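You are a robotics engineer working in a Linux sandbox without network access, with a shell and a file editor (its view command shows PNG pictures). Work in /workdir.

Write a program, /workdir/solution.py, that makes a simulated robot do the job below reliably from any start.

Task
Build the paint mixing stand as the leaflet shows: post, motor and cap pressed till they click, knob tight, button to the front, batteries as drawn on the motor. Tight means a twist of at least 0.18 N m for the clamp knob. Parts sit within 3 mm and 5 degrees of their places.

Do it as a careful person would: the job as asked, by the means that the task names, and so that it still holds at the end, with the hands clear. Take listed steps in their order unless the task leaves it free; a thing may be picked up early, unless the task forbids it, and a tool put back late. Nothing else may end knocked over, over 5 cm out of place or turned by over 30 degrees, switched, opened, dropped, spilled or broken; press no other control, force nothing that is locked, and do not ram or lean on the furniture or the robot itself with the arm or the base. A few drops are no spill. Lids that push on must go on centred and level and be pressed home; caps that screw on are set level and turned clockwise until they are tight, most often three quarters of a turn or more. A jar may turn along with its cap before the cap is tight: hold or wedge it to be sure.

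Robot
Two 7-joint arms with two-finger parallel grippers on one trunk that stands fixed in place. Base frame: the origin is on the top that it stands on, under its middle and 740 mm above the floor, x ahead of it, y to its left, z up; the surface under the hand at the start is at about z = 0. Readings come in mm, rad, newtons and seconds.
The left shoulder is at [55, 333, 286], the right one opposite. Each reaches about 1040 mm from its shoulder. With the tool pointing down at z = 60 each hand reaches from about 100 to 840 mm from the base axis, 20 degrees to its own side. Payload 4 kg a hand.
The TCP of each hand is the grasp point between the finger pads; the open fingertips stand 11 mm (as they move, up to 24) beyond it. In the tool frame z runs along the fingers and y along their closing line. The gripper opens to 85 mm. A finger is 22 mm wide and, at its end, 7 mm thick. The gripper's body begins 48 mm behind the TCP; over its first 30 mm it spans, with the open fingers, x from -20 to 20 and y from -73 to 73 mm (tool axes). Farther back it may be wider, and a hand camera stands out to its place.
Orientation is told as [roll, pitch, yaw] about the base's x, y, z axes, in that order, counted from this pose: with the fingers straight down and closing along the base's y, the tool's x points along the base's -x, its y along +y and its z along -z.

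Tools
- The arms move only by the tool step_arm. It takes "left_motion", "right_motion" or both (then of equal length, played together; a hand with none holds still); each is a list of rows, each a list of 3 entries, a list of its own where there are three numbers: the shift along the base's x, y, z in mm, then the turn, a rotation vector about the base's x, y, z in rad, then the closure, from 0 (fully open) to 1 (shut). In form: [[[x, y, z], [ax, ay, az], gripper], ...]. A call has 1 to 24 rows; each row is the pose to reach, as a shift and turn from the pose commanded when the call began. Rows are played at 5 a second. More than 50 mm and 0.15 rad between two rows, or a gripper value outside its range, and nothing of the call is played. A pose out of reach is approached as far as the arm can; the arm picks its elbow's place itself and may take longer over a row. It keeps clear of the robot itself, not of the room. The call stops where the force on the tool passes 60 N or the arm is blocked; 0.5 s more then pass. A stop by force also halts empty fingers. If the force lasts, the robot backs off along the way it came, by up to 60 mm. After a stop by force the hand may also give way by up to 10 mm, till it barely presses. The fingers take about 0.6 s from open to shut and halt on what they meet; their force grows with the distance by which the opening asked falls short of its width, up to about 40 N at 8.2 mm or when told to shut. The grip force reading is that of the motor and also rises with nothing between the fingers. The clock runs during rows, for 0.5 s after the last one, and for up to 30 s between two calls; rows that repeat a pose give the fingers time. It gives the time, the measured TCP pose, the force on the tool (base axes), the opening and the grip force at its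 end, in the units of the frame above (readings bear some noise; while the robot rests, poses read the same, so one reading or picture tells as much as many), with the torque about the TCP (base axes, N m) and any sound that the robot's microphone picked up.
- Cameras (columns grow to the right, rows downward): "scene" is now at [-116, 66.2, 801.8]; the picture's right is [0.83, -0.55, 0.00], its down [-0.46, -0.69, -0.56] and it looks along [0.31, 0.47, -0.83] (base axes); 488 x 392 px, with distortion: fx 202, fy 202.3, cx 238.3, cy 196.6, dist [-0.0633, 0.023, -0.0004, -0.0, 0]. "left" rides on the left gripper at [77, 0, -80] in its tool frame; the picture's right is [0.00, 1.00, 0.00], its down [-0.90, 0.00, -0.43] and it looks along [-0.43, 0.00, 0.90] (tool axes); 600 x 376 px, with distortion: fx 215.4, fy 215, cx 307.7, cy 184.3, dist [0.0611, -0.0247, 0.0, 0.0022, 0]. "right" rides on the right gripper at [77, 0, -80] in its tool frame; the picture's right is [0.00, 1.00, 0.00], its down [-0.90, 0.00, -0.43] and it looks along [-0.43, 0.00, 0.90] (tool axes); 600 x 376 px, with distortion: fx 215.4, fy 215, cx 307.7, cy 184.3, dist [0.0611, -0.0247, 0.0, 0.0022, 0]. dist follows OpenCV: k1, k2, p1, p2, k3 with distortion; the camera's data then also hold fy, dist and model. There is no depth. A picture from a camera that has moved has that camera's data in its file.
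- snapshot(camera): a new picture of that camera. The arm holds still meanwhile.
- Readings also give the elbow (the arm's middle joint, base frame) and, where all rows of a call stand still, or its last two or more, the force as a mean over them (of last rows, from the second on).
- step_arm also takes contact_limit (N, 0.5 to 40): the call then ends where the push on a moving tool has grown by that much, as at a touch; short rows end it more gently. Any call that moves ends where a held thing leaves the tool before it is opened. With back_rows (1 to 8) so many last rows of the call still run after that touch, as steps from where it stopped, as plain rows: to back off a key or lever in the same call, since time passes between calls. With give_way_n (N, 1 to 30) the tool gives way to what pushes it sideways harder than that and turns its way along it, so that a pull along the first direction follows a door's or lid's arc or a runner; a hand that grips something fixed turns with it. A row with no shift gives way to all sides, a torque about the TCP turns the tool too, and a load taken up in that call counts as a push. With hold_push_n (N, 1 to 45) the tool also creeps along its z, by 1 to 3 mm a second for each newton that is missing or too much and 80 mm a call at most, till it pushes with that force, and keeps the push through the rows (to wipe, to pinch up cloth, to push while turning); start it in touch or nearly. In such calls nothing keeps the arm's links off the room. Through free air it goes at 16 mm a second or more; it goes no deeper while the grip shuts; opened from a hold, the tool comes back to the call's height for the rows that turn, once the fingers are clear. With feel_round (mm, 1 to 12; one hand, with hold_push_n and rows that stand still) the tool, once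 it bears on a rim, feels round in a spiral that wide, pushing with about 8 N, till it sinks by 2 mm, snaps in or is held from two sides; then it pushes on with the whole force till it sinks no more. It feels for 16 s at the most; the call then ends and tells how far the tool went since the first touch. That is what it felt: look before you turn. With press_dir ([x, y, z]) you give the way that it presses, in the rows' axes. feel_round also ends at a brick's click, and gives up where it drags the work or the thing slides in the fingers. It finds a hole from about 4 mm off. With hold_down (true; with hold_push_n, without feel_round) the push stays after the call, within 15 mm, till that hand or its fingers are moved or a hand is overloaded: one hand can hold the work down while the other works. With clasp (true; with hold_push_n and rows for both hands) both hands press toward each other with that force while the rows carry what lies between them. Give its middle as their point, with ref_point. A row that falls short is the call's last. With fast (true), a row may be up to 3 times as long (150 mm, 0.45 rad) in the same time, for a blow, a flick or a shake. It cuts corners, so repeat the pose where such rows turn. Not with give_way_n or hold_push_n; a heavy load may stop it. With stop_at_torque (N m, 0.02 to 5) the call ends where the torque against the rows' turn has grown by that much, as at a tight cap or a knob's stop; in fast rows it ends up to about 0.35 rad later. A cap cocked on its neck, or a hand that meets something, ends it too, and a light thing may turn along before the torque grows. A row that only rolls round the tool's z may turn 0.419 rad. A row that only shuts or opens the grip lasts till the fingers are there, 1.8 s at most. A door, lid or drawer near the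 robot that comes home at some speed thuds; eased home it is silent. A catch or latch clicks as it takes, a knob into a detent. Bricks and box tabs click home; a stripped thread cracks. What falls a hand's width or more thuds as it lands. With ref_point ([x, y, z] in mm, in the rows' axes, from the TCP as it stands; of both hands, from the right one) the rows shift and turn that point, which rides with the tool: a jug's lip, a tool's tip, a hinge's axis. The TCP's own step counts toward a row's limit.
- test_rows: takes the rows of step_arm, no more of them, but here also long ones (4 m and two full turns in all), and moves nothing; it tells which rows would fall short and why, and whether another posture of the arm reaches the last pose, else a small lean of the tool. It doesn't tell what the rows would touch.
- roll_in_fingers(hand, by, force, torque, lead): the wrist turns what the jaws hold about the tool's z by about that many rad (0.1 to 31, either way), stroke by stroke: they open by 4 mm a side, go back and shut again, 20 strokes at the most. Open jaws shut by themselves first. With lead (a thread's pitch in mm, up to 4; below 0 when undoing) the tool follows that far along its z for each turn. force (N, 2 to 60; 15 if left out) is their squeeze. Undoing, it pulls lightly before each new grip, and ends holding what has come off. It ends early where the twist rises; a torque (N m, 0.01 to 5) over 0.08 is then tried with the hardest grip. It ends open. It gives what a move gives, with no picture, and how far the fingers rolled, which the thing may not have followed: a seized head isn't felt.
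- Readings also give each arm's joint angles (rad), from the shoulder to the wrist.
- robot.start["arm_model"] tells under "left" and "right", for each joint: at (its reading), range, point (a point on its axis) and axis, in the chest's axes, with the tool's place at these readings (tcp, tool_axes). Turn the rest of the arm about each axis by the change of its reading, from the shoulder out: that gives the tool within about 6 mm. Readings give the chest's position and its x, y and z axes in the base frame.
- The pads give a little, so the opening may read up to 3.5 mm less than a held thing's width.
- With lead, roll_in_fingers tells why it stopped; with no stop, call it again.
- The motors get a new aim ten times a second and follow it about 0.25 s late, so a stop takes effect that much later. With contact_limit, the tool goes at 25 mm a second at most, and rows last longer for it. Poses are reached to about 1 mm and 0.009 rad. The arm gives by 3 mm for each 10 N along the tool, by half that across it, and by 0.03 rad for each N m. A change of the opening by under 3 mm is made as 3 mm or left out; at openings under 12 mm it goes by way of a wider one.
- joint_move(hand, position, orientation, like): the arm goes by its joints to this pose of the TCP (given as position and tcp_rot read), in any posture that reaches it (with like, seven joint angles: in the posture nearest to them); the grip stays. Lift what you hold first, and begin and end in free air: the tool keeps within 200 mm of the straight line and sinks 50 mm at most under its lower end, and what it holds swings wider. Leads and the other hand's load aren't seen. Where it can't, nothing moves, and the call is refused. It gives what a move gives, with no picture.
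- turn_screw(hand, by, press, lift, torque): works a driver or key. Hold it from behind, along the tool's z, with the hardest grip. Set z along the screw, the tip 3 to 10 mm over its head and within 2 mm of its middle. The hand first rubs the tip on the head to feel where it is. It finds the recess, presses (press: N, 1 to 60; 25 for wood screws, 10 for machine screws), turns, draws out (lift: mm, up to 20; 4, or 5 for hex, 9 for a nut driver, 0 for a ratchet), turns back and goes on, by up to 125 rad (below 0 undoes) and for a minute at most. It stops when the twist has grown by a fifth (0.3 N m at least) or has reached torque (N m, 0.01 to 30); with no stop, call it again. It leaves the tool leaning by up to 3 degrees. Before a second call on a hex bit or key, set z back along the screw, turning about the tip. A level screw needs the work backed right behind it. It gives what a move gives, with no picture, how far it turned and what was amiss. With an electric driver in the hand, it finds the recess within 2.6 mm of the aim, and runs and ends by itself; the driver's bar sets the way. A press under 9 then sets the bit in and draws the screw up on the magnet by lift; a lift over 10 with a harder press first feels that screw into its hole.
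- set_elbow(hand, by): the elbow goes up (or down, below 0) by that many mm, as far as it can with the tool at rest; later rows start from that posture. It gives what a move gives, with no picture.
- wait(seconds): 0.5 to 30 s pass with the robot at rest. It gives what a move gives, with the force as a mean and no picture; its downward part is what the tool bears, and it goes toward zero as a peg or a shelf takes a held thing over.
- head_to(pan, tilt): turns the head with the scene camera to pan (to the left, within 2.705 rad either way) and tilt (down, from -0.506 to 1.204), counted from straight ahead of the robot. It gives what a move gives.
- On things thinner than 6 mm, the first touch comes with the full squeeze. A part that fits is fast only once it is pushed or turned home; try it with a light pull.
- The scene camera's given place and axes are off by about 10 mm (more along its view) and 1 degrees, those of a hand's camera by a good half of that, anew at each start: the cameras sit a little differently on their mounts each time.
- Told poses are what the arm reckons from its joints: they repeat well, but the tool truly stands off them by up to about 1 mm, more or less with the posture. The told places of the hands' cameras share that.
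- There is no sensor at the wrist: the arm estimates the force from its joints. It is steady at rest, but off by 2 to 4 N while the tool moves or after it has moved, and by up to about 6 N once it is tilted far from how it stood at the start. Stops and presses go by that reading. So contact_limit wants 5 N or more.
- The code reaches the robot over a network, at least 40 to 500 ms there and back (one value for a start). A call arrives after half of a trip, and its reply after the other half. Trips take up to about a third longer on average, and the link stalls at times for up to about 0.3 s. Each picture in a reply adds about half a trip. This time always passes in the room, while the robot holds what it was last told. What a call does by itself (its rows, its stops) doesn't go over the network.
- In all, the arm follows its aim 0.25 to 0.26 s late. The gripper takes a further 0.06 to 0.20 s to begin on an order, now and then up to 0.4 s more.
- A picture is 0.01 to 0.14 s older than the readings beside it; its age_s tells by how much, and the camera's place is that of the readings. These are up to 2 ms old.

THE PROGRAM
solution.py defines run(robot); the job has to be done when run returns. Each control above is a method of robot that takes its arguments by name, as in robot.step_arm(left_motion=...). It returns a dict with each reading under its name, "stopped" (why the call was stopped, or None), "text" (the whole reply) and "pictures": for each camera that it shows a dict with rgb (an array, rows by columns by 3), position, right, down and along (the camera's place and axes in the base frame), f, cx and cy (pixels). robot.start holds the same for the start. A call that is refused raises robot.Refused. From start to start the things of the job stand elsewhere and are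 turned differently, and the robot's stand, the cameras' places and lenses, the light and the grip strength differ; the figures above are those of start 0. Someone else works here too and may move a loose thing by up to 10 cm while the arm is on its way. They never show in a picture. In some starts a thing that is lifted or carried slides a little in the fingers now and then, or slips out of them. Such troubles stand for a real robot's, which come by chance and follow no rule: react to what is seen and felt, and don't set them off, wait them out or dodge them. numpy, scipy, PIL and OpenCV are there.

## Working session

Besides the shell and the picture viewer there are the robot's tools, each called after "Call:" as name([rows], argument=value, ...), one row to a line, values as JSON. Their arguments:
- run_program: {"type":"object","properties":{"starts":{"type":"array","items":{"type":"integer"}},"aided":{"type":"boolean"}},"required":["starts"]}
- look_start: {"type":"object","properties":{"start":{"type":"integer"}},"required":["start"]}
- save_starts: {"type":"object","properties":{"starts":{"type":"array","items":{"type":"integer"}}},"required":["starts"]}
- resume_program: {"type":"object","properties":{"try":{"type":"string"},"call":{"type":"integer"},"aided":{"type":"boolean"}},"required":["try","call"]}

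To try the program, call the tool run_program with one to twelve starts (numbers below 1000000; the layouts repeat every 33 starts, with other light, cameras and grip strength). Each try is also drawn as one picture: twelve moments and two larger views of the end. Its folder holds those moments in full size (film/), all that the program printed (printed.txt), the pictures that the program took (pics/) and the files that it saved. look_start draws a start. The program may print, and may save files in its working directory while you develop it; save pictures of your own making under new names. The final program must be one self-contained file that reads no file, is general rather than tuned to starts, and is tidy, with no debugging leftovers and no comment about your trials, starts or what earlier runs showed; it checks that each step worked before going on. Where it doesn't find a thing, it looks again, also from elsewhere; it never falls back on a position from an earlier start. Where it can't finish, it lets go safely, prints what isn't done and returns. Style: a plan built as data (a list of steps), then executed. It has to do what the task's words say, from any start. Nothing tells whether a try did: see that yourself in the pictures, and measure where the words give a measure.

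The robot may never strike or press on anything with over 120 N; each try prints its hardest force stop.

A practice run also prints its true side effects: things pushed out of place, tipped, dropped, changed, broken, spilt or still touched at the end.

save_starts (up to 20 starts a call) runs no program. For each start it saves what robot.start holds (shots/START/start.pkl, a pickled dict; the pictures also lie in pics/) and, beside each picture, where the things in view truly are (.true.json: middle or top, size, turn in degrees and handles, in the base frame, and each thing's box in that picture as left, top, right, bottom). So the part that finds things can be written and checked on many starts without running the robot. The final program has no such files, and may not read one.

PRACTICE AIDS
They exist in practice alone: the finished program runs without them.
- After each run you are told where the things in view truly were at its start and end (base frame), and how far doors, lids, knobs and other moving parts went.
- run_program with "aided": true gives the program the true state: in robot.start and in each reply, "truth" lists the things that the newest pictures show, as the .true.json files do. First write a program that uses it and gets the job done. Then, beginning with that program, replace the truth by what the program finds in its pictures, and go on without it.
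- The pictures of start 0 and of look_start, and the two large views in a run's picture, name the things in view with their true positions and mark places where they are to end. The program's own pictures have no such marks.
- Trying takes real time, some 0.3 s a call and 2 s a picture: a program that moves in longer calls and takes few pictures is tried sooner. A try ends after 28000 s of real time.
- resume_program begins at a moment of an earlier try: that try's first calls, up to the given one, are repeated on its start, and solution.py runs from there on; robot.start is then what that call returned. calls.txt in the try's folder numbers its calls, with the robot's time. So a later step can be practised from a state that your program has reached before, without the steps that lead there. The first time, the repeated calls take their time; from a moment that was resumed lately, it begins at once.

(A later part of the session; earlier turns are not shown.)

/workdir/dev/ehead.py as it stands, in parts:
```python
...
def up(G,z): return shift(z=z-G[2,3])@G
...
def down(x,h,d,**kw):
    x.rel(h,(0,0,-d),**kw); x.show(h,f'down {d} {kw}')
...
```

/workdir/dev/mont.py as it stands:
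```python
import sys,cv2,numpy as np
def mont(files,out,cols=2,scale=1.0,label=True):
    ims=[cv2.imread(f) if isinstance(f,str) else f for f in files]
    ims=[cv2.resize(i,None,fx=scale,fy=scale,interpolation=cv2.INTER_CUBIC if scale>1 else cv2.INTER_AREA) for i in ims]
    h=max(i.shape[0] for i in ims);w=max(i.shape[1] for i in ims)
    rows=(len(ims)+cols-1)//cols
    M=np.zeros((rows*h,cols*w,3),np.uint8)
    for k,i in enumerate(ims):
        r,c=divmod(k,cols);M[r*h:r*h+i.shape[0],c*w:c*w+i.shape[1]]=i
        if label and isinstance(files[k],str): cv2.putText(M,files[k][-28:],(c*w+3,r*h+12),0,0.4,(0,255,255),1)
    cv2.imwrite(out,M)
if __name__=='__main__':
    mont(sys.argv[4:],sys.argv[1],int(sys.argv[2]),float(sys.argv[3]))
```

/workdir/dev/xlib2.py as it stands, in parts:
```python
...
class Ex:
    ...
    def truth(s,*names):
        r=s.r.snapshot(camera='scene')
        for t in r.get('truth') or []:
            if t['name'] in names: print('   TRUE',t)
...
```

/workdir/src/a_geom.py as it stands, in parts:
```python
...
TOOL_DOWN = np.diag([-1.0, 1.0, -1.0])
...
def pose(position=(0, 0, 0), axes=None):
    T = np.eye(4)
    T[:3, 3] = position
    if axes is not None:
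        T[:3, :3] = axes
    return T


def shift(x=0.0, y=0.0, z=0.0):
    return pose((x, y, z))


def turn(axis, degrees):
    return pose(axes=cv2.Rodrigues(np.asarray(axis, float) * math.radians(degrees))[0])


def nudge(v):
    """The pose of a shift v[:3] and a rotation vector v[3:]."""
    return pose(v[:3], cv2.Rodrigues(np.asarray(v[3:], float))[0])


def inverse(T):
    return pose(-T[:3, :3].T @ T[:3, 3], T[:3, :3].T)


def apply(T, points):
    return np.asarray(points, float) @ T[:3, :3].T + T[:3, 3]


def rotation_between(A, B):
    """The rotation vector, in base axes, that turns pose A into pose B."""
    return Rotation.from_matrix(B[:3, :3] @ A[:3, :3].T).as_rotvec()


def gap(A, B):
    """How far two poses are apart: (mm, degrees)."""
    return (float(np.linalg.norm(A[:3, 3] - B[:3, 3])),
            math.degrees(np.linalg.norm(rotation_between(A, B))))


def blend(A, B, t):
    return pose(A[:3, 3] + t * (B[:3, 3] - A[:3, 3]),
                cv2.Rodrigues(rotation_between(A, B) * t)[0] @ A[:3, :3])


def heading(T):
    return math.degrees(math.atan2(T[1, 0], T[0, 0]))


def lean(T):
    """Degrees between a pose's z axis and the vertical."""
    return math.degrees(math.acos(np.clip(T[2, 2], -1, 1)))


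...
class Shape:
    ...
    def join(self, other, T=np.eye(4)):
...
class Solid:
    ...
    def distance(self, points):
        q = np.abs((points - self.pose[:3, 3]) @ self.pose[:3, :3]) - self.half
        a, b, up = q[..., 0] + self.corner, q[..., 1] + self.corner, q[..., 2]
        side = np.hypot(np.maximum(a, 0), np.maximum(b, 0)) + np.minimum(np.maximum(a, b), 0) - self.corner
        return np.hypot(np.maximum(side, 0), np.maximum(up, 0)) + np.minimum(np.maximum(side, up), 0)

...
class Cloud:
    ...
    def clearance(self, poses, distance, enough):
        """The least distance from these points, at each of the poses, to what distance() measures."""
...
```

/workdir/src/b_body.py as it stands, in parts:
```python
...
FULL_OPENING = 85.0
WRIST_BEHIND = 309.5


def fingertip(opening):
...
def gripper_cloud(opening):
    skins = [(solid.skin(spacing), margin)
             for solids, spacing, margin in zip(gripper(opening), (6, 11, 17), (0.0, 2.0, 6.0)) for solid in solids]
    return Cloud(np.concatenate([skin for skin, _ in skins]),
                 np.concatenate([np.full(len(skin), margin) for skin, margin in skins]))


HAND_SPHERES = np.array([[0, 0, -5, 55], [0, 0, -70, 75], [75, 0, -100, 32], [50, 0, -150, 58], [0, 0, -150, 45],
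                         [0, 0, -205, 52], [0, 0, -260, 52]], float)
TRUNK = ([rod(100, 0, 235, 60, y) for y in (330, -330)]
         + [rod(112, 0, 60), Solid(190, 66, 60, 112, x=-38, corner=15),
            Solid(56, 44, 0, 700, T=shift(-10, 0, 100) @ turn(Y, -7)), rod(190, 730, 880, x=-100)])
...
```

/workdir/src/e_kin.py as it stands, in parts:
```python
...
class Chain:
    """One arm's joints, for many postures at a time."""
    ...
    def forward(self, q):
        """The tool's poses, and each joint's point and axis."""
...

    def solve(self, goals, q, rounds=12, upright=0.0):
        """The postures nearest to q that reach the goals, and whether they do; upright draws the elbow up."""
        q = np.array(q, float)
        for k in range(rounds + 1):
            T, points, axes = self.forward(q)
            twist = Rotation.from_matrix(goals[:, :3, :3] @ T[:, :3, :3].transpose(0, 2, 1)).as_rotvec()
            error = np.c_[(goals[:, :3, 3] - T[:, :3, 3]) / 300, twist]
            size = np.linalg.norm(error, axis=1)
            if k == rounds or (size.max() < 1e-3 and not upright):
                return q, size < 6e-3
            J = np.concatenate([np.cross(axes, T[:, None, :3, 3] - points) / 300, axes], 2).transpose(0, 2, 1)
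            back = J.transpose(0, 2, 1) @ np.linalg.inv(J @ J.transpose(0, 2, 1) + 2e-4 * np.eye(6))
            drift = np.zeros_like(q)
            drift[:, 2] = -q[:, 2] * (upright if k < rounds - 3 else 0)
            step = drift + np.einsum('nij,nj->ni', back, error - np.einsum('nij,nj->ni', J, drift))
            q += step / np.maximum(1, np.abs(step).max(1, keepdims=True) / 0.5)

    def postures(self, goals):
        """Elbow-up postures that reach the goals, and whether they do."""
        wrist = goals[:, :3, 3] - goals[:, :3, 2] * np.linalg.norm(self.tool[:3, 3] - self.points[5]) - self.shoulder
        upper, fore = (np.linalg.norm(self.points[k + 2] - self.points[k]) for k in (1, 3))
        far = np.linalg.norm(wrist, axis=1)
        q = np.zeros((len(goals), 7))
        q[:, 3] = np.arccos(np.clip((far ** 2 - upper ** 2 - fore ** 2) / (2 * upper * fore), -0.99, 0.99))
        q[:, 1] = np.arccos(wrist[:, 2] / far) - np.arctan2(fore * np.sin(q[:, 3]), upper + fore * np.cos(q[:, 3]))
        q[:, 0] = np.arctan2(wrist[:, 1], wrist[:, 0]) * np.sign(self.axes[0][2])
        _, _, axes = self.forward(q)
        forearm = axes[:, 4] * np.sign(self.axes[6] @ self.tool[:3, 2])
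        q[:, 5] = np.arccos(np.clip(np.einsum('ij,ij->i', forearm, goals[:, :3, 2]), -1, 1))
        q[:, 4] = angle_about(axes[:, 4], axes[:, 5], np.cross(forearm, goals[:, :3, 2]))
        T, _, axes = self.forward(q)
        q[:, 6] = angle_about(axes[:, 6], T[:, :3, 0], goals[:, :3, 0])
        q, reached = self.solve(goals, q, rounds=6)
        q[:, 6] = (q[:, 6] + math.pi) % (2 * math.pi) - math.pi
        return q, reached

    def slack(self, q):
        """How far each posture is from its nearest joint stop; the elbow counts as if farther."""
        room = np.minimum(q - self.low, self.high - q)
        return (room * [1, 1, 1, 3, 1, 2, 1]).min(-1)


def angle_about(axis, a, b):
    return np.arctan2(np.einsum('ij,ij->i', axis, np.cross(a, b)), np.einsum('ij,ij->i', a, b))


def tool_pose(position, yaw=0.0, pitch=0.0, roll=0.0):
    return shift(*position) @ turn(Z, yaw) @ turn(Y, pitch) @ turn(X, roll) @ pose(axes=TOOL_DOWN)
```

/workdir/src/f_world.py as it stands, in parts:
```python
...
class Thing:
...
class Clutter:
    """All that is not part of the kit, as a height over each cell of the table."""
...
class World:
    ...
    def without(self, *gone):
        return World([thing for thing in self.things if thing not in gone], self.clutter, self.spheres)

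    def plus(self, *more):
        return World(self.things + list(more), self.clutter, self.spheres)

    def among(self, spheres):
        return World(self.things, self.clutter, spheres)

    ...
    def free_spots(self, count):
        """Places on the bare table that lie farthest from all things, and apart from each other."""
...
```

```bash
cd /workdir && python - <<'E'
s=open('src/e_kin.py').read()
a=s.index("    def solve(");b=s.index("    def postures(")
s=s[:a]+'''    def solve(self, goals, q, rounds=4):
        """The postures nearest to q that reach the goals, and whether they do."""
        for k in range(rounds + 1):
            T, points, axes = self.forward(q)
            twist = Rotation.from_matrix(goals[:, :3, :3] @ T[:, :3, :3].transpose(0, 2, 1)).as_rotvec()
            error = np.c_[(goals[:, :3, 3] - T[:, :3, 3]) / 300, twist]
            if k == rounds:
                return q, np.linalg.norm(error, axis=1) < 6e-3
            J = np.concatenate([np.cross(axes, T[:, None, :3, 3] - points) / 300, axes], 2)
            step = (J @ np.linalg.solve(J.transpose(0, 2, 1) @ J + 2e-4 * np.eye(6), error[..., None]))[..., 0]
            q = q + step / np.maximum(1, np.abs(step).max(1, keepdims=True) / 0.5)

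'''+s[b:]
s=s.replace("wrist = goals[:, :3, 3] - goals[:, :3, 2] * np.linalg.norm(self.tool[:3, 3] - self.points[5]) - self.shoulder","wrist = wrist_of(goals) - self.shoulder")
s=s.replace("q, reached = self.solve(goals, q, rounds=6)","q, reached = self.solve(goals, q)")
a=s.index("    def slack(");b=s.index("def angle_about")
s=s[:a]+'''    def slack(self, q):
        """How far each posture is from its nearest joint stop, or from a stretched elbow or wrist."""
        room = np.minimum(q - self.low, self.high - q)
        room[:, 3] = np.minimum(3 * room[:, 3], q[:, 3] - 0.3)
        room[:, 5] = np.minimum(2 * room[:, 5], q[:, 5] - 0.1)
        room[:, 6] *= 0.8
        return room.min(1)

    def links(self, q):
        """Centres of spheres that cover the upper arm and the forearm."""
        _, points, _ = self.forward(q)
        shoulder, elbow, wrist = (points[:, [k]] for k in (1, 3, 5))
        share = np.linspace(0, 1, 7)[1:, None]
        return np.concatenate([shoulder + share * (elbow - shoulder), elbow + share * (wrist - elbow)], 1)

    def spheres(self, q):
        """Rows of centre and radius that cover the arm and its hand in one posture."""
        links = self.links(q[None])[0]
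        hand = apply(self.forward(q[None])[0][0], HAND_SPHERES[:, :3])
        return np.r_[np.c_[links, np.full(len(links), LINK_RADIUS)], np.c_[hand, HAND_SPHERES[:, 3]]]


def wrist_of(tools):
    return tools[..., :3, 3] - tools[..., :3, 2] * WRIST_BEHIND


'''+s[b:]
open('src/e_kin.py','w').write(s)
s=open('src/b_body.py').read()
s=s.replace("WRIST_BEHIND = 309.5\n","WRIST_BEHIND = 309.5\nLINK_RADIUS = 60.0\n")
open('src/b_body.py','w').write(s)
E
cat > src/g_hand.py <<'E'
# ----------------------------------------------------------------------------
# Moving a hand
# ----------------------------------------------------------------------------

ROW_MM, ROW_DEGREES, CALL_ROWS = 44.0, 7.8, 22


class Setback(Exception):
    """Something went wrong that another attempt may put right."""


class Link:
    """The robot, with its newest readings and the sounds heard so far."""

    def __init__(self, robot):
        self.robot, self.readings, self.sounds = robot, dict(robot.start), []

    def call(self, control, **arguments):
        try:
            reply = getattr(self.robot, control)(**arguments)
        except self.robot.Refused as refusal:
            raise Setback(f'{control} was refused: {refusal}') from refusal
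        self.readings.update(reply)
        self.sounds += [line for line in reply['text'].splitlines() if line.startswith('heard')]
        return reply


def line(A, B):
    mm, degrees = gap(A, B)
    return np.array([blend(A, B, t) for t in np.linspace(0, 1, 2 + int(max(mm / 15, degrees / 4)))])


def paced(leg, pace):
    """Runs of rows along a leg of poses; each run starts and ends gently and fits into one call."""
    steps = np.array([gap(A, B) for A, B in zip(leg, leg[1:])]).reshape(-1, 2) / [ROW_MM, ROW_DEGREES] / pace
    along = np.r_[0, np.cumsum(steps.max(1))]
    if along[-1] < 1e-3:
        return []
    runs = math.ceil(along[-1] / (CALL_ROWS - 2))
    rows = np.arange(math.ceil(along[-1] / runs + 1.6))
    speed = np.minimum(np.minimum(rows + 1, len(rows) - rows) / 2.5, 1)
    marks = (np.arange(runs)[:, None] + np.cumsum(speed) / speed.sum()) * along[-1] / runs
    index = np.minimum(np.interp(marks, along, np.arange(len(leg))), len(leg) - 1 - 1e-9)
    return [[blend(leg[int(i)], leg[int(i) + 1], i % 1) for i in run] for run in index]


class Hand:
    def __init__(self, link, side):
        self.link, self.side = link, side
        chest = pose(link.readings['chest position'], np.array(link.readings['chest axes'], float).T)
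        self.chain = Chain(link.readings['arm_model'][side], chest)
        self.aim, self.asked = self.tool, min(self.opening, FULL_OPENING)
        self.load = self.grasp = None

    def read(self, name):
        return np.array(self.link.readings[f'{self.side}_{name}'], float)

    @property
    def tool(self):
        return pose(self.read('position'), Rotation.from_euler('xyz', self.read('tcp_rot')).as_matrix() @ TOOL_DOWN)

    @property
    def joints(self):
        return self.read('joint angles')

    @property
    def opening(self):
        return float(self.read('width'))

    def command(self, control, **arguments):
        """A control that moves this hand in a way of its own."""
        reply = self.link.call(control, hand=self.side, **arguments)
        self.aim = self.tool
        return reply

    def play(self, poses, **options):
        """One call through the poses. Returns why it stopped early, or None."""
        closure = 1 - self.asked / FULL_OPENING
        rows = [[(T[:3, 3] - self.aim[:3, 3]).tolist(), rotation_between(self.aim, T).tolist(), closure] for T in poses]
        stopped = self.link.call('step_arm', **{f'{self.side}_motion': rows}, **options)['stopped']
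        astray = stopped or 'hold_push_n' in options or gap(poses[-1], self.tool)[0] > 2.5
        self.aim = self.tool if astray else blend(poses[-1], self.tool, 0.3)
        return stopped

    def follow(self, legs, pace=1.0, **options):
        """Goes along the legs. Returns why it stopped early, or None."""
        calls = [[]]
        for run in (run for leg in legs for run in paced(leg, pace)):
            if len(calls[-1]) + len(run) > CALL_ROWS:
                calls.append([])
            calls[-1] += run
        for poses in filter(None, calls):
            stopped = self.play(poses, **options)
            if stopped:
                return stopped
        return None

    def go(self, goal, pace=1.0, **options):
        return self.follow([line(self.aim, goal)], pace, **options)

    def stay(self, rows=2, **options):
        return self.play([self.aim] * rows, **options)

    def press(self, force, rows, **options):
        """Pushes straight down for a while."""
        return self.stay(rows, hold_push_n=force, press_dir=[0.0, 0.0, -1.0], **options)

    def open_to(self, opening):
        opening = float(np.clip(opening, 0, FULL_OPENING))
        if abs(opening - self.asked) > 1:
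            self.asked = opening
            self.stay()

    def raise_elbow(self):
        """Brings the elbow back up where it has sagged to one side."""
        if abs(self.joints[2]) > 0.12:
            self.command('set_elbow', by=250)
E
cat > src/h_plan.py <<'E'
# ----------------------------------------------------------------------------
# Planning: paths, places to look from, grips
# ----------------------------------------------------------------------------

LEAST_SLACK, LEAST_ROOM = 0.1, 1.5
FINGER_GAPS = (7.0, 4.0)
STAND_OFF = 75.0
PARKING = {'left': (150, 690, 390), 'right': (320, -600, 390)}


@dataclass
class Carry:
    """One hand's way with a thing: from the tool's pose at picking it up to that at putting it down."""
    hand: Hand
    thing: Thing
    grip: Grip
    opening: float
    pick: np.ndarray
    place: np.ndarray
    goal: np.ndarray
    merit: float
    final: bool = False


def raised(T, height):
    return shift(z=height) @ T


def backed(tool, distance):
    return tool @ shift(z=-distance)


def height_to_clear(world, kind, T):
    """How far a part at pose T has to rise to be clear of what it stands in or among."""
    heights = np.arange(30, 181, 10)
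    room = kind.cloud.clearance(np.array([raised(T, h) for h in heights]), world.distance, 15)
    return float(heights[np.argmax(room >= min(12, room.max()))])


class Reach:
    """What one hand can do in a world, with the other hand parked."""

    def __init__(self, hand, other, world):
        self.hand, self.chain = hand, hand.chain
        self.world = world.among(other.chain.spheres(other.joints if other is hand.busy else parked(other)))

    def slack(self, tools):
        q, reached = self.chain.postures(tools)
        return q, np.where(reached, self.chain.slack(q), -1.0)

    def room(self, tools, q, opening, load=None, enough=12.0):
        """The least clearance of the gripper, the arm and the load (a kind and its grasp) at each tool pose."""
        least = gripper_cloud(round(min(opening, FULL_OPENING))).clearance(tools, self.world.distance, enough)
        links = self.chain.links(q)
        away = self.world.distance(links[:, 2:].reshape(-1, 3), LINK_RADIUS + enough, TRUNK)
        least = np.minimum(least, away.reshape(len(q), -1).min(1) - LINK_RADIUS)
        hand = HAND_SPHERES[:, :3] @ tools[:, :3, :3].transpose(0, 2, 1) + tools[:, None, :3, 3]
        own = np.linalg.norm(hand[:, :, None] - links[:, None, :5], axis=-1) - HAND_SPHERES[:, 3:] - LINK_RADIUS
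        least = np.minimum(least, own.min((1, 2)) + 10)
        if load:
            least = np.minimum(least, load[0].cloud.clearance(tools @ load[1], self.world.distance, enough))
        return least

    def rise(self, start, level):
        """Poses from start up to a level, as far as the arm can; a stretched arm draws in as it rises."""
        tools = np.array([raised(start, h) for h in np.arange(0, max(level - start[2, 3], 0) + 1, 15)])
        wrist = wrist_of(tools) - self.chain.shoulder
        reach = max(np.linalg.norm(wrist[0]), 690)
        allowed = np.sqrt(np.maximum(reach ** 2 - wrist[:, 2] ** 2, 0)) / np.linalg.norm(wrist[:, :2], axis=1)
        tools[:, :2, 3] -= wrist[:, :2] * np.maximum(1 - allowed, 0)[:, None]
        q, slack = self.slack(tools)
        fine = (slack >= min(slack[0], 0.15) - 0.03) & (np.abs(q - q[0]).max(1) < 2)
        count = max(int(np.cumprod(fine).sum()), 1)
        return tools[:count], q[:count]

    def swings(self, A, B, qa, qb, level):
        """Ways from A to B by turning the joints evenly: straight, or by a high posture halfway."""
        halfway = (qa + qb) / 2
        halfway[1:6] = 0.15, 0, 1.45, 0, 1.54
        for corners in ([qa, qb], [qa, halfway, qb]):
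            q = np.concatenate([np.linspace(a, b, 2 + int(np.abs(a - b).max() / 0.05))[k > 0:]
                                for k, (a, b) in enumerate(zip(corners, corners[1:]))])
            tools = self.chain.forward(q)[0]
            tools[0], tools[-1] = A, B
            if level:
                tools = kept_level(tools)
                q, slack = self.slack(tools)
                if slack[1:-1].min(initial=1) < 0.05 or np.abs(np.diff(q, axis=0)).max() > 1:
                    continue
            yield tools, q

    def path(self, start, goal, opening, load=None, wrist=None):
        """Legs of poses that lead from start to goal clear of everything, or None."""
        best, best_room = None, 8.0
        tried = set()
        for level in (0, 120, 190, 260, 330, 400, 470):
            (up, qu), (down, qd) = self.rise(start, level), self.rise(goal, level)
            if (len(up), len(down)) in tried:
                continue
            tried.add((len(up), len(down)))
            if wrist is not None:
                qu[:, 6] += np.rint((wrist - qu[0, 6]) / (2 * math.pi)) * 2 * math.pi
            ends = [self.room(tools, q, opening, load) for tools, q in ((up, qu), (down, qd))]
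            if any(room.min() < min(room[0], 6) - 2 for room in ends):
                continue
            for swing, q in self.swings(up[-1], down[-1], qu[-1], qd[-1], load and load[0].level):
                room = self.room(swing, q, opening, load, 25).min()
                if room > best_room + 3:
                    best, best_room = [up, swing, down[::-1]], room
                if best_room > 21:
                    return best
        return best

    def merits(self, tools, widths, lift):
        """How good each tool pose is for taking or leaving a part of that width, and the opening to do it with."""
        merit, opening = np.full(len(tools), -np.inf), np.zeros(len(tools))
        at = np.flatnonzero(tools[:, 2, 2] < 0.1)
        stages = [tools, backed(tools, STAND_OFF), raised(tools, lift)]
        q, slack = np.zeros((3, len(tools), 7)), np.ones(len(tools))
        for k, stage in enumerate(stages):
            if len(at):
                q[k, at], here = self.slack(stage[at])
                slack[at] = np.minimum(slack[at], np.where(np.abs(q[k, at] - q[0, at]).max(1) < 1.5, here, -1))
                at = at[slack[at] > LEAST_SLACK]
        for width, finger_gap in itertools.product(np.unique(widths), FINGER_GAPS):
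            left = at[(widths[at] == width) & (merit[at] < 2.2)]
            room = np.full(len(tools), finger_gap + 3)
            wide = width + 2 * finger_gap
            checks = [(tools, 0, wide), (tools, 0, width), (stages[1], 1, wide), (stages[2], 2, width),
                      (backed(tools, 15), 0, wide), (backed(tools, 40), 1, wide), (raised(tools, lift / 2), 2, width)]
            for stage, k, across in checks:
                if len(left):
                    room[left] = np.minimum(room[left], self.room(stage[left], q[k, left], across))
                    left = left[room[left] > LEAST_ROOM]
            value = (3 - 6 / (room[left] + 1) - 0.2 / (slack[left] + 0.05) - 1.6 * (1 + tools[left, 2, 2]) ** 0.7 + 1)
            better = value > merit[left]
            merit[left[better]], opening[left[better]] = value[better], wide
        return merit, opening


def kept_level(tools):
    """The same path of the wrist, the tool only turning about the vertical."""
    turned = tools[:, :3, :3] @ tools[0, :3, :3].T
    yaw = np.unwrap(np.arctan2(turned[:, 1, 0] - turned[:, 0, 1], turned[:, 0, 0] + turned[:, 1, 1]))
    level = np.array([turn(Z, math.degrees(a)) @ tools[0] for a in yaw])
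    rest = rotation_between(level[-1], tools[-1])
    level = np.array([nudge(np.r_[0, 0, 0, rest * t]) @ T for t, T in zip(np.linspace(0, 1, len(level)), level)])
    level[:, :3, 3] = wrist_of(tools) + level[:, :3, 2] * WRIST_BEHIND
    return level


def parked(hand):
    """The posture in which a hand waits, its wrist rolled as it is now."""
    q = hand.chain.postures(tool_pose(PARKING[hand.side], 90)[None])[0][0]
    q[6] = np.clip(hand.joints[6], -2.4, 2.4)
    return q


class Planner:
    """Chooses hands and grips to bring a thing to its place, by way of free spots where it must."""

    def __init__(self, hands):
        self.hands = hands

    def reaches(self, world):
        return [Reach(hand, other, world) for hand, other in (self.hands, self.hands[::-1])]

    def holds(self, world, kind, T, wanted):
        """For each wanted (hand, grip): the ways to have it on a part at T, as (merit, tool, opening), best first."""
        lift = height_to_clear(world, kind, T)
        found = {}
        for reach in self.reaches(world):
            mine = [grip for hand, grip in wanted if hand is reach.hand]
            if mine:
                tools = (T @ kind.spins[None] @ np.array([grip.tool for grip in mine])[:, None]).reshape(-1, 4, 4)
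                merit, opening = reach.merits(tools, np.repeat([grip.width for grip in mine], kind.symmetry), lift)
                for k in np.argsort(-merit)[:np.isfinite(merit).sum()]:
                    found.setdefault((reach.hand, mine[k // kind.symmetry]), []).append((merit[k], tools[k], opening[k]))
        return found

    @staticmethod
    def pair(thing, picks, places, final=False):
        """Carries for the grips that suit both ends, best first."""
        carries = []
        for hand, grip in picks.keys() & places.keys():
            for (m1, pick, opening), (m2, place, _) in itertools.product(picks[hand, grip][:2], places[hand, grip][:2]):
                merit = min(m1, m2) + 0.3 * max(m1, m2) - grip.cost
                carries.append(Carry(hand, thing, grip, opening, pick, place, place @ inverse(grip.tool), merit, final))
        return sorted(carries, key=lambda carry: -carry.merit)

    def passable(self, world, carries):
        """The best of the carries for which there is a path."""
        for carry in carries[:6]:
            kind, grasp = carry.thing.kind, inverse(carry.grip.tool)
            reach = self.reaches(world)[self.hands.index(carry.hand)]
            ends = [raised(tool, height_to_clear(world, kind, tool @ grasp)) for tool in (carry.pick, carry.place)]
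            if reach.path(*ends, carry.grip.width, (kind, grasp)):
                return carry
        return None

    def carries(self, world, thing, target, later=None, shunned=()):
        """The carries that bring a thing to its target, all but the first only foreseen; [] if there is no way.

        With later, the last carry is planned in that world instead."""
        kind, world = thing.kind, world.without(thing)
        then = world if later is None else later.without(thing)
        every = list(itertools.product(self.hands, kind.grips))
        picks = self.holds(world, kind, thing.pose, [key for key in every if key not in shunned])
        places = self.holds(then, kind, target, [(hand, grip) for hand, grip in every if grip.fits])
        direct = later is None and self.passable(world, self.pair(thing, picks, places, True))
        if direct and direct.merit > GOOD_ENOUGH:
            return [direct]
        spots = [shift(*spot) for spot in then.plus(*world.things, thing).free_spots(4)]
        yaws = [turn(Z, yaw) for yaw in range(0, 360 // kind.symmetry, 30)]
        firm = [rest for rest in kind.rests if abs(rest[2, 2] - target[2, 2]) < 0.1]
        stops = [Thing(kind, spot @ yaw @ rest) for spot in spots for yaw in yaws for rest in firm]
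        onward = [(stop, self.pair(stop, self.holds(then, kind, stop.pose, places), places, True)) for stop in stops]
        onward = sorted((item for item in onward if item[1]), key=lambda item: -item[1][0].merit)

        def by_way_of_a_stop(source, grips_there):
            ways = [(first, last) for stop, last in onward
                    for first in [self.pair(source, grips_there, self.holds(world, kind, stop.pose, grips_there))]
                    if first]
            for first, last in sorted(ways, key=lambda way: -way[0][0].merit - way[1][0].merit)[:4]:
                way = [self.passable(world, first), self.passable(then, last)]
                if all(way):
                    return way
            return []

        way = by_way_of_a_stop(thing, picks)
        if direct and not (way and min(carry.merit for carry in way) > direct.merit + 0.6):
            return [direct]
        if way:
            return way
        rest = max(kind.rests, key=lambda rest: rest[2, :3] @ thing.pose[2, :3])
        stops = [Thing(kind, spot @ turn(Z, yaw) @ rest) for spot in spots for yaw in range(0, 360, 30)]
        firsts = [(stop, self.pair(thing, picks, self.holds(world, kind, stop.pose, picks))) for stop in stops]
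        for stop, first in sorted((item for item in firsts if item[1]), key=lambda item: -item[1][0].merit)[:8]:
            first = self.passable(world, first)
            way = first and by_way_of_a_stop(stop, self.holds(world, kind, stop.pose, every))
            if way:
                return [first] + way
        return []


GOOD_ENOUGH = 2.4
E
sed -i 's/other.joints if other is hand.busy else parked(other)/parked(other)/' src/h_plan.py
cat > dev/truth.py <<'E'
NAMES={'green mixing beaker':BEAKER,'mixer arm':ARM,'long whisk':WHISK,'red-tipped battery':BATTERY,'square post':POST,'clamp knob':KNOB,'mixer motor':MOTOR,'battery cap':CAP,'whisk holder':HOLDER,'mixer stand base':BASE}
def true_pose(t):
    k=NAMES[t['name']];h=t['size'][2] if k is not CAP else 24.5
    tilt=t['tilt']
    if k is MOTOR and 95<tilt<103: tilt=99.2
    if k is POST and 84<tilt<89: tilt=86.7
    T=shift(*t['centre'])@turn(Z,t['yaw'])@turn(X,tilt)@shift(0,-1.0*(k is MOTOR and 0),-h/2)
    if tilt==0 and t['foot_top_z'][0]<1.5: T[2,3]=0
    if k is MOTOR and tilt==99.2: T[2,3]=27.9
    if k is POST and tilt==86.7: T[2,3]=10.0
    return T
def true_clutter(ts):
    cells=Clutter.cells();H=np.zeros(cells.shape[:2]);bare=np.ones(H.shape,bool)
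    base=[t for t in ts if t['name']=='mixer stand base'][0]
    bare&=(cells[...,1]<base['centre'][1]+280)&(cells[...,0]>-60)
    for t in ts:
        if t['name'] in NAMES: continue
        T=shift(*t['centre'][:2])@turn(Z,t['yaw'])
        p=apply(inverse(T),np.dstack([cells,0*H]))
        m=(np.abs(p[...,0])<t['size'][0]/2+5)&(np.abs(p[...,1])<t['size'][1]/2+5)
        H[m]=np.maximum(H[m],t['foot_top_z'][1]);bare[m]=False
    bare&=cells[...,0]<470
    return Clutter(H,bare)
E
cat > dev/lay.py <<'E'
exec(open('dev/off.py').read());exec(open('dev/truth.py').read())
from maps import things as raw_things
def layout(s):
    ts=raw_things(s);names=[t['name'] for t in ts]
    sp=[t for t in ts if t['name']=='orange spinner arm'][0]
    by=sp['centre'][1]+364
    if 'mixer stand base' not in names: ts.append(dict(name='mixer stand base',centre=[295,by,24],size=[185,112,48],yaw=-90,tilt=0,foot_top_z=[0,48]))
    if 'mixer leaflet' not in names: ts.append(dict(name='mixer leaflet',centre=[569,by,133],size=[420,193,265],yaw=-90,tilt=0,foot_top_z=[0,265]))
    if 'spinner leaflet' not in names: ts.append(dict(name='spinner leaflet',centre=[569,by-564,133],size=[420,193,265],yaw=-90,tilt=0,foot_top_z=[0,265]))
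    return ts
def world_of(s):
    ts=layout(s)
    return World([Thing(NAMES[t['name']],true_pose(t)) for t in ts if t['name'] in NAMES],true_clutter(ts))
class Still:
    def __init__(s,n): s.start=pickle.load(open(f'shots/{n}/start.pkl','rb'))
E
cat > dev/p1.py <<'E'
exec(open('dev/lay.py').read())
ST=[(POST,shift(-60,0,18)),(BEAKER,shift(40,0,18)),(ARM,shift(-9.7,0,128)),(KNOB,shift(-60,0,142.3)),(WHISK,shift(39.8,0,30.5)),(MOTOR,shift(39.8,0,142.3)),(BATTERY,shift(39.8-9,0,212)),(BATTERY,shift(39.8+9,0,262)@INVERTED),(CAP,shift(39.8,0,236))]
for s in eval(sys.argv[1]):
    w=world_of(s);link=Link(Still(s));hands=[Hand(link,'left'),Hand(link,'right')];P=Planner(hands)
    B=[t for t in w.things if t.kind is BASE][0].pose;out=f'{s:2d}'
    t0=time.time()
    for k,rel in ST:
        c=[t for t in w.things if t.kind is k and not t.fitted]
        if k is BATTERY: c=[t for t in c if t.pose[2,2]*rel[2,2]>0]
        if not c: out+=f' | {k.name} ?';continue
        th=c[0];way=P.carries(w,th,B@rel)
        out+=f' | {k.name[:4]} '+(' '.join(f"{c.hand.side[0]}{180-lean(c.pick):.0f}/{180-lean(c.place):.0f}:{c.merit:.1f}" for c in way) or 'NONE!!')
        th.pose=B@rel;th.fitted=True
    print(out,'%.0fs'%(time.time()-t0),flush=True)
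E
export OMP_NUM_THREADS=1 OPENBLAS_NUM_THREADS=1; timeout 500 python dev/p1.py "[1,0,2]"
```

```text
 1 | post r12/12:3.9 | beak l15/15:4.0 | arm r15/15:3.6 | knob l15/15:3.7 l0/0:3.9 | whis r12/12:3.2 | moto r1/1:4.1 r29/70:2.4 l0/0:4.1 | batt l15/15:3.8 | batt r30/30:3.0 | cap l0/0:2.7 10s
 0 | post l0/0:4.1 | beak l15/15:3.9 | arm NONE!! | knob l0/0:3.9 | whis l12/12:3.2 | moto NONE!! | batt l30/30:3.4 | batt r30/30:3.0 | cap r15/15:3.7 l0/0:2.7 11s
 2 | post l0/0:4.1 | beak l15/15:4.0 | arm r15/15:3.5 | knob r0/0:3.4 | whis l12/12:3.2 | moto NONE!! | batt l0/0:3.8 | batt r30/30:3.1 | cap l0/0:2.8 10s
```

```bash
cd /workdir && cat > dev/p2.py <<'E'
exec(open('dev/lay.py').read())
ST=[(POST,shift(-60,0,18)),(BEAKER,shift(40,0,18)),(ARM,shift(-9.7,0,128)),(KNOB,shift(-60,0,142.3)),(WHISK,shift(39.8,0,30.5)),(MOTOR,shift(39.8,0,142.3)),(BATTERY,shift(39.8-9,0,212)),(BATTERY,shift(39.8+9,0,262)@INVERTED),(CAP,shift(39.8,0,236))]
s=int(sys.argv[1]);n=int(sys.argv[2]);built=int(sys.argv[3])
w=world_of(s);link=Link(Still(s));hands=[Hand(link,'left'),Hand(link,'right')];P=Planner(hands)
B=[t for t in w.things if t.kind is BASE][0].pose
for i,(k,rel) in enumerate(ST):
    th=[t for t in w.things if t.kind is k and not t.fitted and (k is not BATTERY or t.pose[2,2]*rel[2,2]>0)][0]
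    if i==n: me,target=th,B@rel
    elif i<built: th.pose=B@rel;th.fitted=True
k=me.kind;w=w.without(me)
T=me.pose if sys.argv[4]=='pick' else target
print(k.name,T[:3,3],heading(T),'lift',height_to_clear(w,k,T))
for R in P.reaches(w):
    rows=[]
    for g in k.grips:
        tools=T@k.spins@g.tool
        m,o=R.merits(tools,np.full(len(tools),g.width),height_to_clear(w,k,T))
        q,sl=R.slack(tools);room=R.room(tools,q,g.width+8)
        j=np.argmax(np.minimum(room/10,sl)+np.where(np.isfinite(m),m,0))
        if tools[j,2,2]<0.1: rows.append((min(room[j]/10,sl[j]),f'{R.hand.side} at {apply(g.tool,[0,0,20])} w{g.width} z {tools[j,:3,2]} x {tools[j,:3,0]} slack {sl[j]:.2f} room {room[j]:.1f} merit {m[j]:.1f} q {q[j]}'))
    for r in sorted(rows,reverse=True)[:6]: print(r[1])
E
export OMP_NUM_THREADS=1 OPENBLAS_NUM_THREADS=1; python dev/p2.py 0 2 2 pick;python dev/p2.py 0 5 5 pick; python dev/p2.py 2 5 5 pick; python dev/p2.py 1 3 3 pick; python dev/p2.py 1 8 8 place
```

```text
arm [ 89. 434.   0.] -165.0 lift 30.0
left at [13.65  0.   11.35] w41.7 z [-0.68 -0.18 -0.71] x [ 0.68  0.18 -0.71] slack 0.47 room 7.4 merit -inf q [-0.58  0.87  0.01  2.37  0.36  0.69 -0.04]
left at [31.65  0.   11.35] w41.7 z [-0.68 -0.18 -0.71] x [ 0.68  0.18 -0.71] slack 0.31 room 5.2 merit -inf q [-0.6   0.88  0.01  2.43  0.41  0.63 -0.08]
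left at [-20.54   0.    11.4 ] w41.7 z [-0.48 -0.13 -0.87] x [ 0.84  0.22 -0.5 ] slack 0.14 room 1.1 merit -inf q [-0.63  0.69  0.01  2.48  0.38  0.49 -0.01]
left at [31.65  0.   11.35] w41.7 z [-0.68 -0.18 -0.71] x [-0.68 -0.18  0.71] slack -0.01 room 5.2 merit -inf q [-0.6   0.88  0.01  2.43  0.41  0.63  3.06]
left at [-2.54  0.   11.4 ] w41.7 z [-0.48 -0.13 -0.87] x [ 0.84  0.22 -0.5 ] slack -0.02 room 12.0 merit -inf q [-0.65  0.69  0.02  2.54  0.45  0.44 -0.06]
left at [-2.54  0.   11.4 ] w41.7 z [-0.48 -0.13 -0.87] x [-0.84 -0.22  0.5 ] slack -0.02 room 12.0 merit -inf q [-0.65  0.69  0.02  2.54  0.45  0.44  3.08]
right at [49.65  0.   11.35] w41.7 z [-0.68 -0.18 -0.71] x [-0.68 -0.18  0.71] slack -1.00 room -7.1 merit -inf q [ 1.31  1.56  0.04  0.14 -0.67  1.82  2.06]
right at [49.65  0.   11.35] w41.7 z [-0.68 -0.18 -0.71] x [ 0.68  0.18 -0.71] slack -1.00 room -7.1 merit -inf q [ 1.31  1.56  0.04  0.14 -0.67  1.82 -1.08]
right at [33.46  0.   11.4 ] w41.7 z [-0.48 -0.13 -0.87] x [-0.84 -0.22  0.5 ] slack -1.00 room -3.9 merit -inf q [ 1.37  1.5   0.03  0.14 -0.46  1.73  2.02]
right at [33.46  0.   11.4 ] w41.7 z [-0.48 -0.13 -0.87] x [ 0.84  0.22 -0.5 ] slack -1.00 room -3.9 merit -inf q [ 1.37  1.5   0.03  0.14 -0.46  1.73 -1.12]
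right at [31.65  0.   11.35] w41.7 z [-0.68 -0.18 -0.71] x [-0.68 -0.18  0.71] slack -1.00 room 5.2 merit -inf q [ 1.29  1.56  0.04  0.14 -0.66  1.83  2.07]
right at [31.65  0.   11.35] w41.7 z [-0.68 -0.18 -0.71] x [ 0.68  0.18 -0.71] slack -1.00 room 5.2 merit -inf q [ 1.29  1.56  0.04  0.14 -0.66  1.83 -1.07]
motor [237.03 629.21  27.9 ] 44.0 lift 30.0
left at [-0.    2.52 74.88] w42 z [ 0.36 -0.37 -0.86] x [-0.6   0.62 -0.51] slack 0.65 room 12.0 merit 2.8 q [-1.27  0.73  0.01  2.08 -0.72  0.75 -0.42]
left at [ 0.    1.4  76.35] w42 z [ 0.19 -0.2  -0.96] x [ 0.67 -0.69  0.27] slack 0.41 room 7.4 merit 2.7 q [-1.08  0.62  0.    2.17 -0.57  0.51  2.4 ]
left at [-0.    1.4  76.35] w42 z [ 0.19 -0.2  -0.96] x [-0.67  0.69 -0.27] slack 0.41 room 12.0 merit 2.9 q [-1.08  0.62  0.    2.17 -0.57  0.51 -0.74]
left at [ 0.   -3.18 76.72] w42 z [-0.17  0.18 -0.97] x [-0.67  0.7   0.25] slack 0.34 room 4.0 merit -inf q [-0.58  0.61  0.    2.21  0.6   0.44 -2.31]
left at [ 0.    2.52 74.88] w42 z [ 0.36 -0.37 -0.86] x [ 0.6  -0.62  0.51] slack 0.27 room 12.0 merit 2.4 q [-1.27  0.73  0.01  2.08 -0.72  0.75  2.72]
left at [-0.   -1.82 77.32] w42 z [ 0.01 -0.01 -1.  ] x [ 0.69 -0.72  0.01] slack 0.25 room 7.4 merit 2.6 q [-0.84  0.58 -0.    2.22 -0.04  0.35  1.67]
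right at [-0.   -3.23 75.82] w42 z [-0.34  0.35 -0.87] x [ 0.61 -0.63 -0.49] slack -1.00 room -5.5 merit -inf q [ 1.18  1.5   0.02  0.14 -0.46  1.32 -1.89]
right at [-0.   -3.18 76.72] w42 z [-0.17  0.18 -0.97] x [ 0.67 -0.7  -0.25] slack -1.00 room -8.3 merit -inf q [ 1.25  1.46  0.01  0.14 -0.21  1.42 -2.02]
right at [-0.   -1.82 77.32] w42 z [ 0.01 -0.01 -1.  ] x [ 0.69 -0.72  0.01] slack -1.00 room 7.4 merit -inf q [ 1.33  1.45  0.    0.14  0.01  1.55 -2.12]
right at [-0.    1.4  76.35] w42 z [ 0.19 -0.2  -0.96] x [-0.67  0.69 -0.27] slack -1.00 room -6.7 merit -inf q [ 1.41  1.46 -0.01  0.14  0.21  1.69  0.95]
right at [ 0.   -3.23 75.82] w42 z [-0.34  0.35 -0.87] x [-0.61  0.63  0.49] slack -1.00 room -5.5 merit -inf q [ 1.18  1.5   0.02  0.14 -0.46  1.32  1.25]
right at [ 0.   -3.18 76.72] w42 z [-0.17  0.18 -0.97] x [-0.67  0.7   0.25] slack -1.00 room 4.0 merit -inf q [ 1.25  1.46  0.01  0.14 -0.21  1.42  1.12]
motor [222.85 270.61  27.9 ] 95.0 lift 30.0
left at [ 0.   -3.18 76.72] w42 z [-0.24 -0.02 -0.97] x [-0.97 -0.08  0.25] slack 0.03 room 11.0 merit -inf q [ 0.14  0.59  0.    2.27 -0.11  0.52  3.02]
left at [-0.   -1.82 77.32] w42 z [ 0.01  0.   -1.  ] x [1.   0.09 0.01] slack 0.01 room 11.8 merit -inf q [ 0.22  0.5  -0.    2.52  0.05  0.11 -0.36]
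left at [ 0.   -1.82 77.32] w42 z [ 0.01  0.   -1.  ] x [-1.   -0.09 -0.01] slack 0.01 room 11.8 merit -inf q [ 0.22  0.5  -0.    2.52  0.05  0.11  2.79]
left at [ 0.    1.4  76.35] w42 z [ 0.27  0.02 -0.96] x [0.96 0.08 0.27] slack -0.76 room 10.9 merit -inf q [ 0.38  0.56 -0.    2.78  2.86  0.46  2.94]
left at [-0.    1.4  76.35] w42 z [ 0.27  0.02 -0.96] x [-0.96 -0.08 -0.27] slack -0.76 room 10.9 merit -inf q [ 0.38  0.56 -0.    2.78  2.86  0.47 -0.2 ]
left at [-0.   -3.23 75.82] w42 z [-0.49 -0.04 -0.87] x [ 0.87  0.08 -0.49] slack 0.77 room -11.0 merit -inf q [ 0.1   0.75  0.    2.03 -0.12  0.87 -0.08]
right at [-0.    1.4  76.35] w42 z [ 0.27  0.02 -0.96] x [-0.96 -0.08 -0.27] slack 0.81 room 10.9 merit -inf q [1.33 1.01 0.   1.15 0.33 0.91 1.71]
right at [ 0.    1.4  76.35] w42 z [ 0.27  0.02 -0.96] x [0.96 0.08 0.27] slack 0.81 room 10.9 merit -inf q [ 1.33  1.01  0.    1.15  0.33  0.91 -1.43]
right at [-0.   -1.82 77.32] w42 z [ 0.01  0.   -1.  ] x [1.   0.09 0.01] slack 0.67 room 11.8 merit 2.0 q [ 1.2   1.08 -0.    0.97  0.01  1.09 -1.12]
right at [ 0.   -1.82 77.32] w42 z [ 0.01  0.   -1.  ] x [-1.   -0.09 -0.01] slack 0.67 room 11.8 merit 2.0 q [ 1.2   1.08 -0.    0.97  0.01  1.09  2.02]
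right at [ 0.   -3.18 76.72] w42 z [-0.24 -0.02 -0.97] x [-0.97 -0.08  0.25] slack 0.39 room 11.0 merit 2.0 q [ 1.09  1.21 -0.    0.69 -0.21  1.38  2.19]
right at [-0.   -3.18 76.72] w42 z [-0.24 -0.02 -0.97] x [ 0.97  0.08 -0.25] slack 0.39 room -11.0 merit -inf q [ 1.09  1.21 -0.    0.69 -0.21  1.38 -0.95]
knob [313. 354.   0.] -98.0 lift 50.0
left at [-4.83  0.   16.37] w29.6 z [-0.41 -0.53 -0.74] x [ 0.46  0.59 -0.67] slack 0.99 room 12.0 merit 2.6 q [-0.47  0.88  0.01  1.88 -0.32  1.09 -0.17]
left at [-3.1   0.   16.36] w29.6 z [-0.31 -0.39 -0.87] x [ 0.53  0.68 -0.5 ] slack 0.74 room 11.7 merit 2.8 q [-0.41  0.74  0.01  2.06 -0.33  0.84 -0.21]
left at [-0.85  0.   14.15] w29.6 z [-0.16 -0.2  -0.97] x [ 0.59  0.76 -0.26] slack 0.41 room 8.3 merit 2.8 q [-0.29  0.59  0.    2.28 -0.31  0.51 -0.32]
left at [ 0.85  0.   14.15] w29.6 z [-0.04 -0.26 -0.97] x [-0.13 -0.96  0.26] slack 0.28 room 12.0 merit 2.7 q [-0.39  0.57  0.01  2.38 -0.62  0.4   2.71]
left at [ 3.1   0.   16.36] w29.6 z [-0.2  -0.46 -0.87] x [-0.34 -0.8   0.5 ] slack 0.13 room 12.0 merit 1.9 q [-0.51  0.72  0.01  2.14 -0.46  0.77  2.9 ]
left at [ 4.83  0.   16.37] w29.6 z [-0.26 -0.62 -0.74] x [-0.29 -0.68  0.67] slack 0.08 room 12.0 merit -inf q [-0.6   0.86  0.01  1.98 -0.45  1.    2.95]
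right at [ 0.85  0.   14.15] w29.6 z [ 0.04  0.26 -0.97] x [0.13 0.96 0.26] slack 0.70 room 6.9 merit 2.5 q [ 1.19  1.08 -0.    1.   -0.08  0.81  0.3 ]
right at [-0.85  0.   14.15] w29.6 z [ 0.04  0.26 -0.97] x [-0.13 -0.96 -0.26] slack 0.17 room 6.9 merit 1.8 q [ 1.19  1.08 -0.    1.   -0.08  0.81 -2.85]
right at [ 3.1   0.   16.36] w29.6 z [ 0.07  0.5  -0.87] x [0.12 0.86 0.5 ] slack 0.20 room 1.2 merit -inf q [ 1.15  0.96 -0.01  1.4  -0.46  0.3   0.69]
right at [ 0.    0.   10.27] w29.6 z [ 0.  0. -1.] x [-0.39 -0.92  0.  ] slack -0.09 room 8.8 merit -inf q [ 1.21  1.41 -0.    0.21  0.    1.53  3.1 ]
right at [ 4.83  0.   16.37] w29.6 z [-0.25  0.62 -0.74] x [-0.28  0.69  0.67] slack 0.56 room -6.9 merit -inf q [ 0.95  1.06 -0.01  1.33 -1.15  0.66  1.93]
right at [-3.1   0.   16.36] w29.6 z [ 0.31  0.39 -0.87] x [-0.53 -0.68 -0.5 ] slack 0.26 room -6.9 merit -inf q [1.31 0.97 0.01 1.38 0.57 0.36 2.25]
cap [295.   84.2 236. ] -90.0 lift 40.0
left at [-0.   -1.17 17.03] w42 z [ 0.5   0.   -0.87] x [-0.87 -0.   -0.5 ] slack 0.85 room 6.7 merit 1.7 q [ 1.3  -0.02  0.    2.16  0.63  0.95  1.49]
left at [ 0.    1.17 17.03] w42 z [ 0.5  -0.   -0.87] x [ 0.87 -0.    0.5 ] slack 0.85 room 6.7 merit 1.7 q [ 1.3  -0.02  0.    2.16  0.63  0.95 -1.65]
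left at [-0.   -0.15 14.44] w42 z [ 0.26 -0.   -0.97] x [ 0.97 -0.    0.26] slack 0.89 room 6.7 merit 1.9 q [ 1.02  0.01  0.01  2.01  0.27  0.99 -1.15]
left at [ 0.    0.15 14.44] w42 z [-0.26  0.   -0.97] x [ 0.97 -0.   -0.26] slack 1.28 room 6.7 merit 1.9 q [ 0.65  0.27  0.    1.7  -0.16  1.38 -0.6 ]
left at [-0.   -2.26 17.51] w42 z [ 0.67  0.   -0.74] x [-0.74 -0.   -0.67] slack 0.79 room 6.4 merit 1.3 q [1.52 0.03 0.   2.27 0.9  1.03 1.07]
left at [ 0.    2.26 17.51] w42 z [ 0.67 -0.   -0.74] x [ 0.74 -0.    0.67] slack 0.78 room 6.4 merit 1.3 q [ 1.52  0.03  0.    2.27  0.9   1.03 -2.07]
right at [-0.   -1.17 17.03] w42 z [ 0.5   0.   -0.87] x [-0.87 -0.   -0.5 ] slack 0.98 room 6.7 merit 1.7 q [1.4  0.34 0.   1.71 0.59 1.08 1.46]
right at [ 0.    1.17 17.03] w42 z [ 0.5  -0.   -0.87] x [ 0.87 -0.    0.5 ] slack 0.98 room 6.7 merit 1.7 q [ 1.4   0.34  0.    1.71  0.59  1.08 -1.68]
right at [-0.   -0.15 14.44] w42 z [ 0.26 -0.   -0.97] x [ 0.97 -0.    0.26] slack 1.03 room 6.7 merit 1.9 q [ 1.22  0.36  0.    1.58  0.27  1.13 -1.33]
right at [ 0.    0.15 14.44] w42 z [ 0.26 -0.   -0.97] x [-0.97  0.   -0.26] slack 0.99 room 6.7 merit 1.9 q [1.22 0.36 0.   1.58 0.27 1.13 1.81]
right at [-0.   -2.26 17.51] w42 z [ 0.67  0.   -0.74] x [-0.74 -0.   -0.67] slack 1.02 room 6.4 merit 1.4 q [1.54 0.38 0.   1.79 0.84 1.12 1.16]
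right at [ 0.    2.26 17.51] w42 z [ 0.67 -0.   -0.74] x [ 0.74 -0.    0.67] slack 0.86 room 6.4 merit 1.3 q [ 1.54  0.38  0.    1.79  0.84  1.12 -1.98]
```

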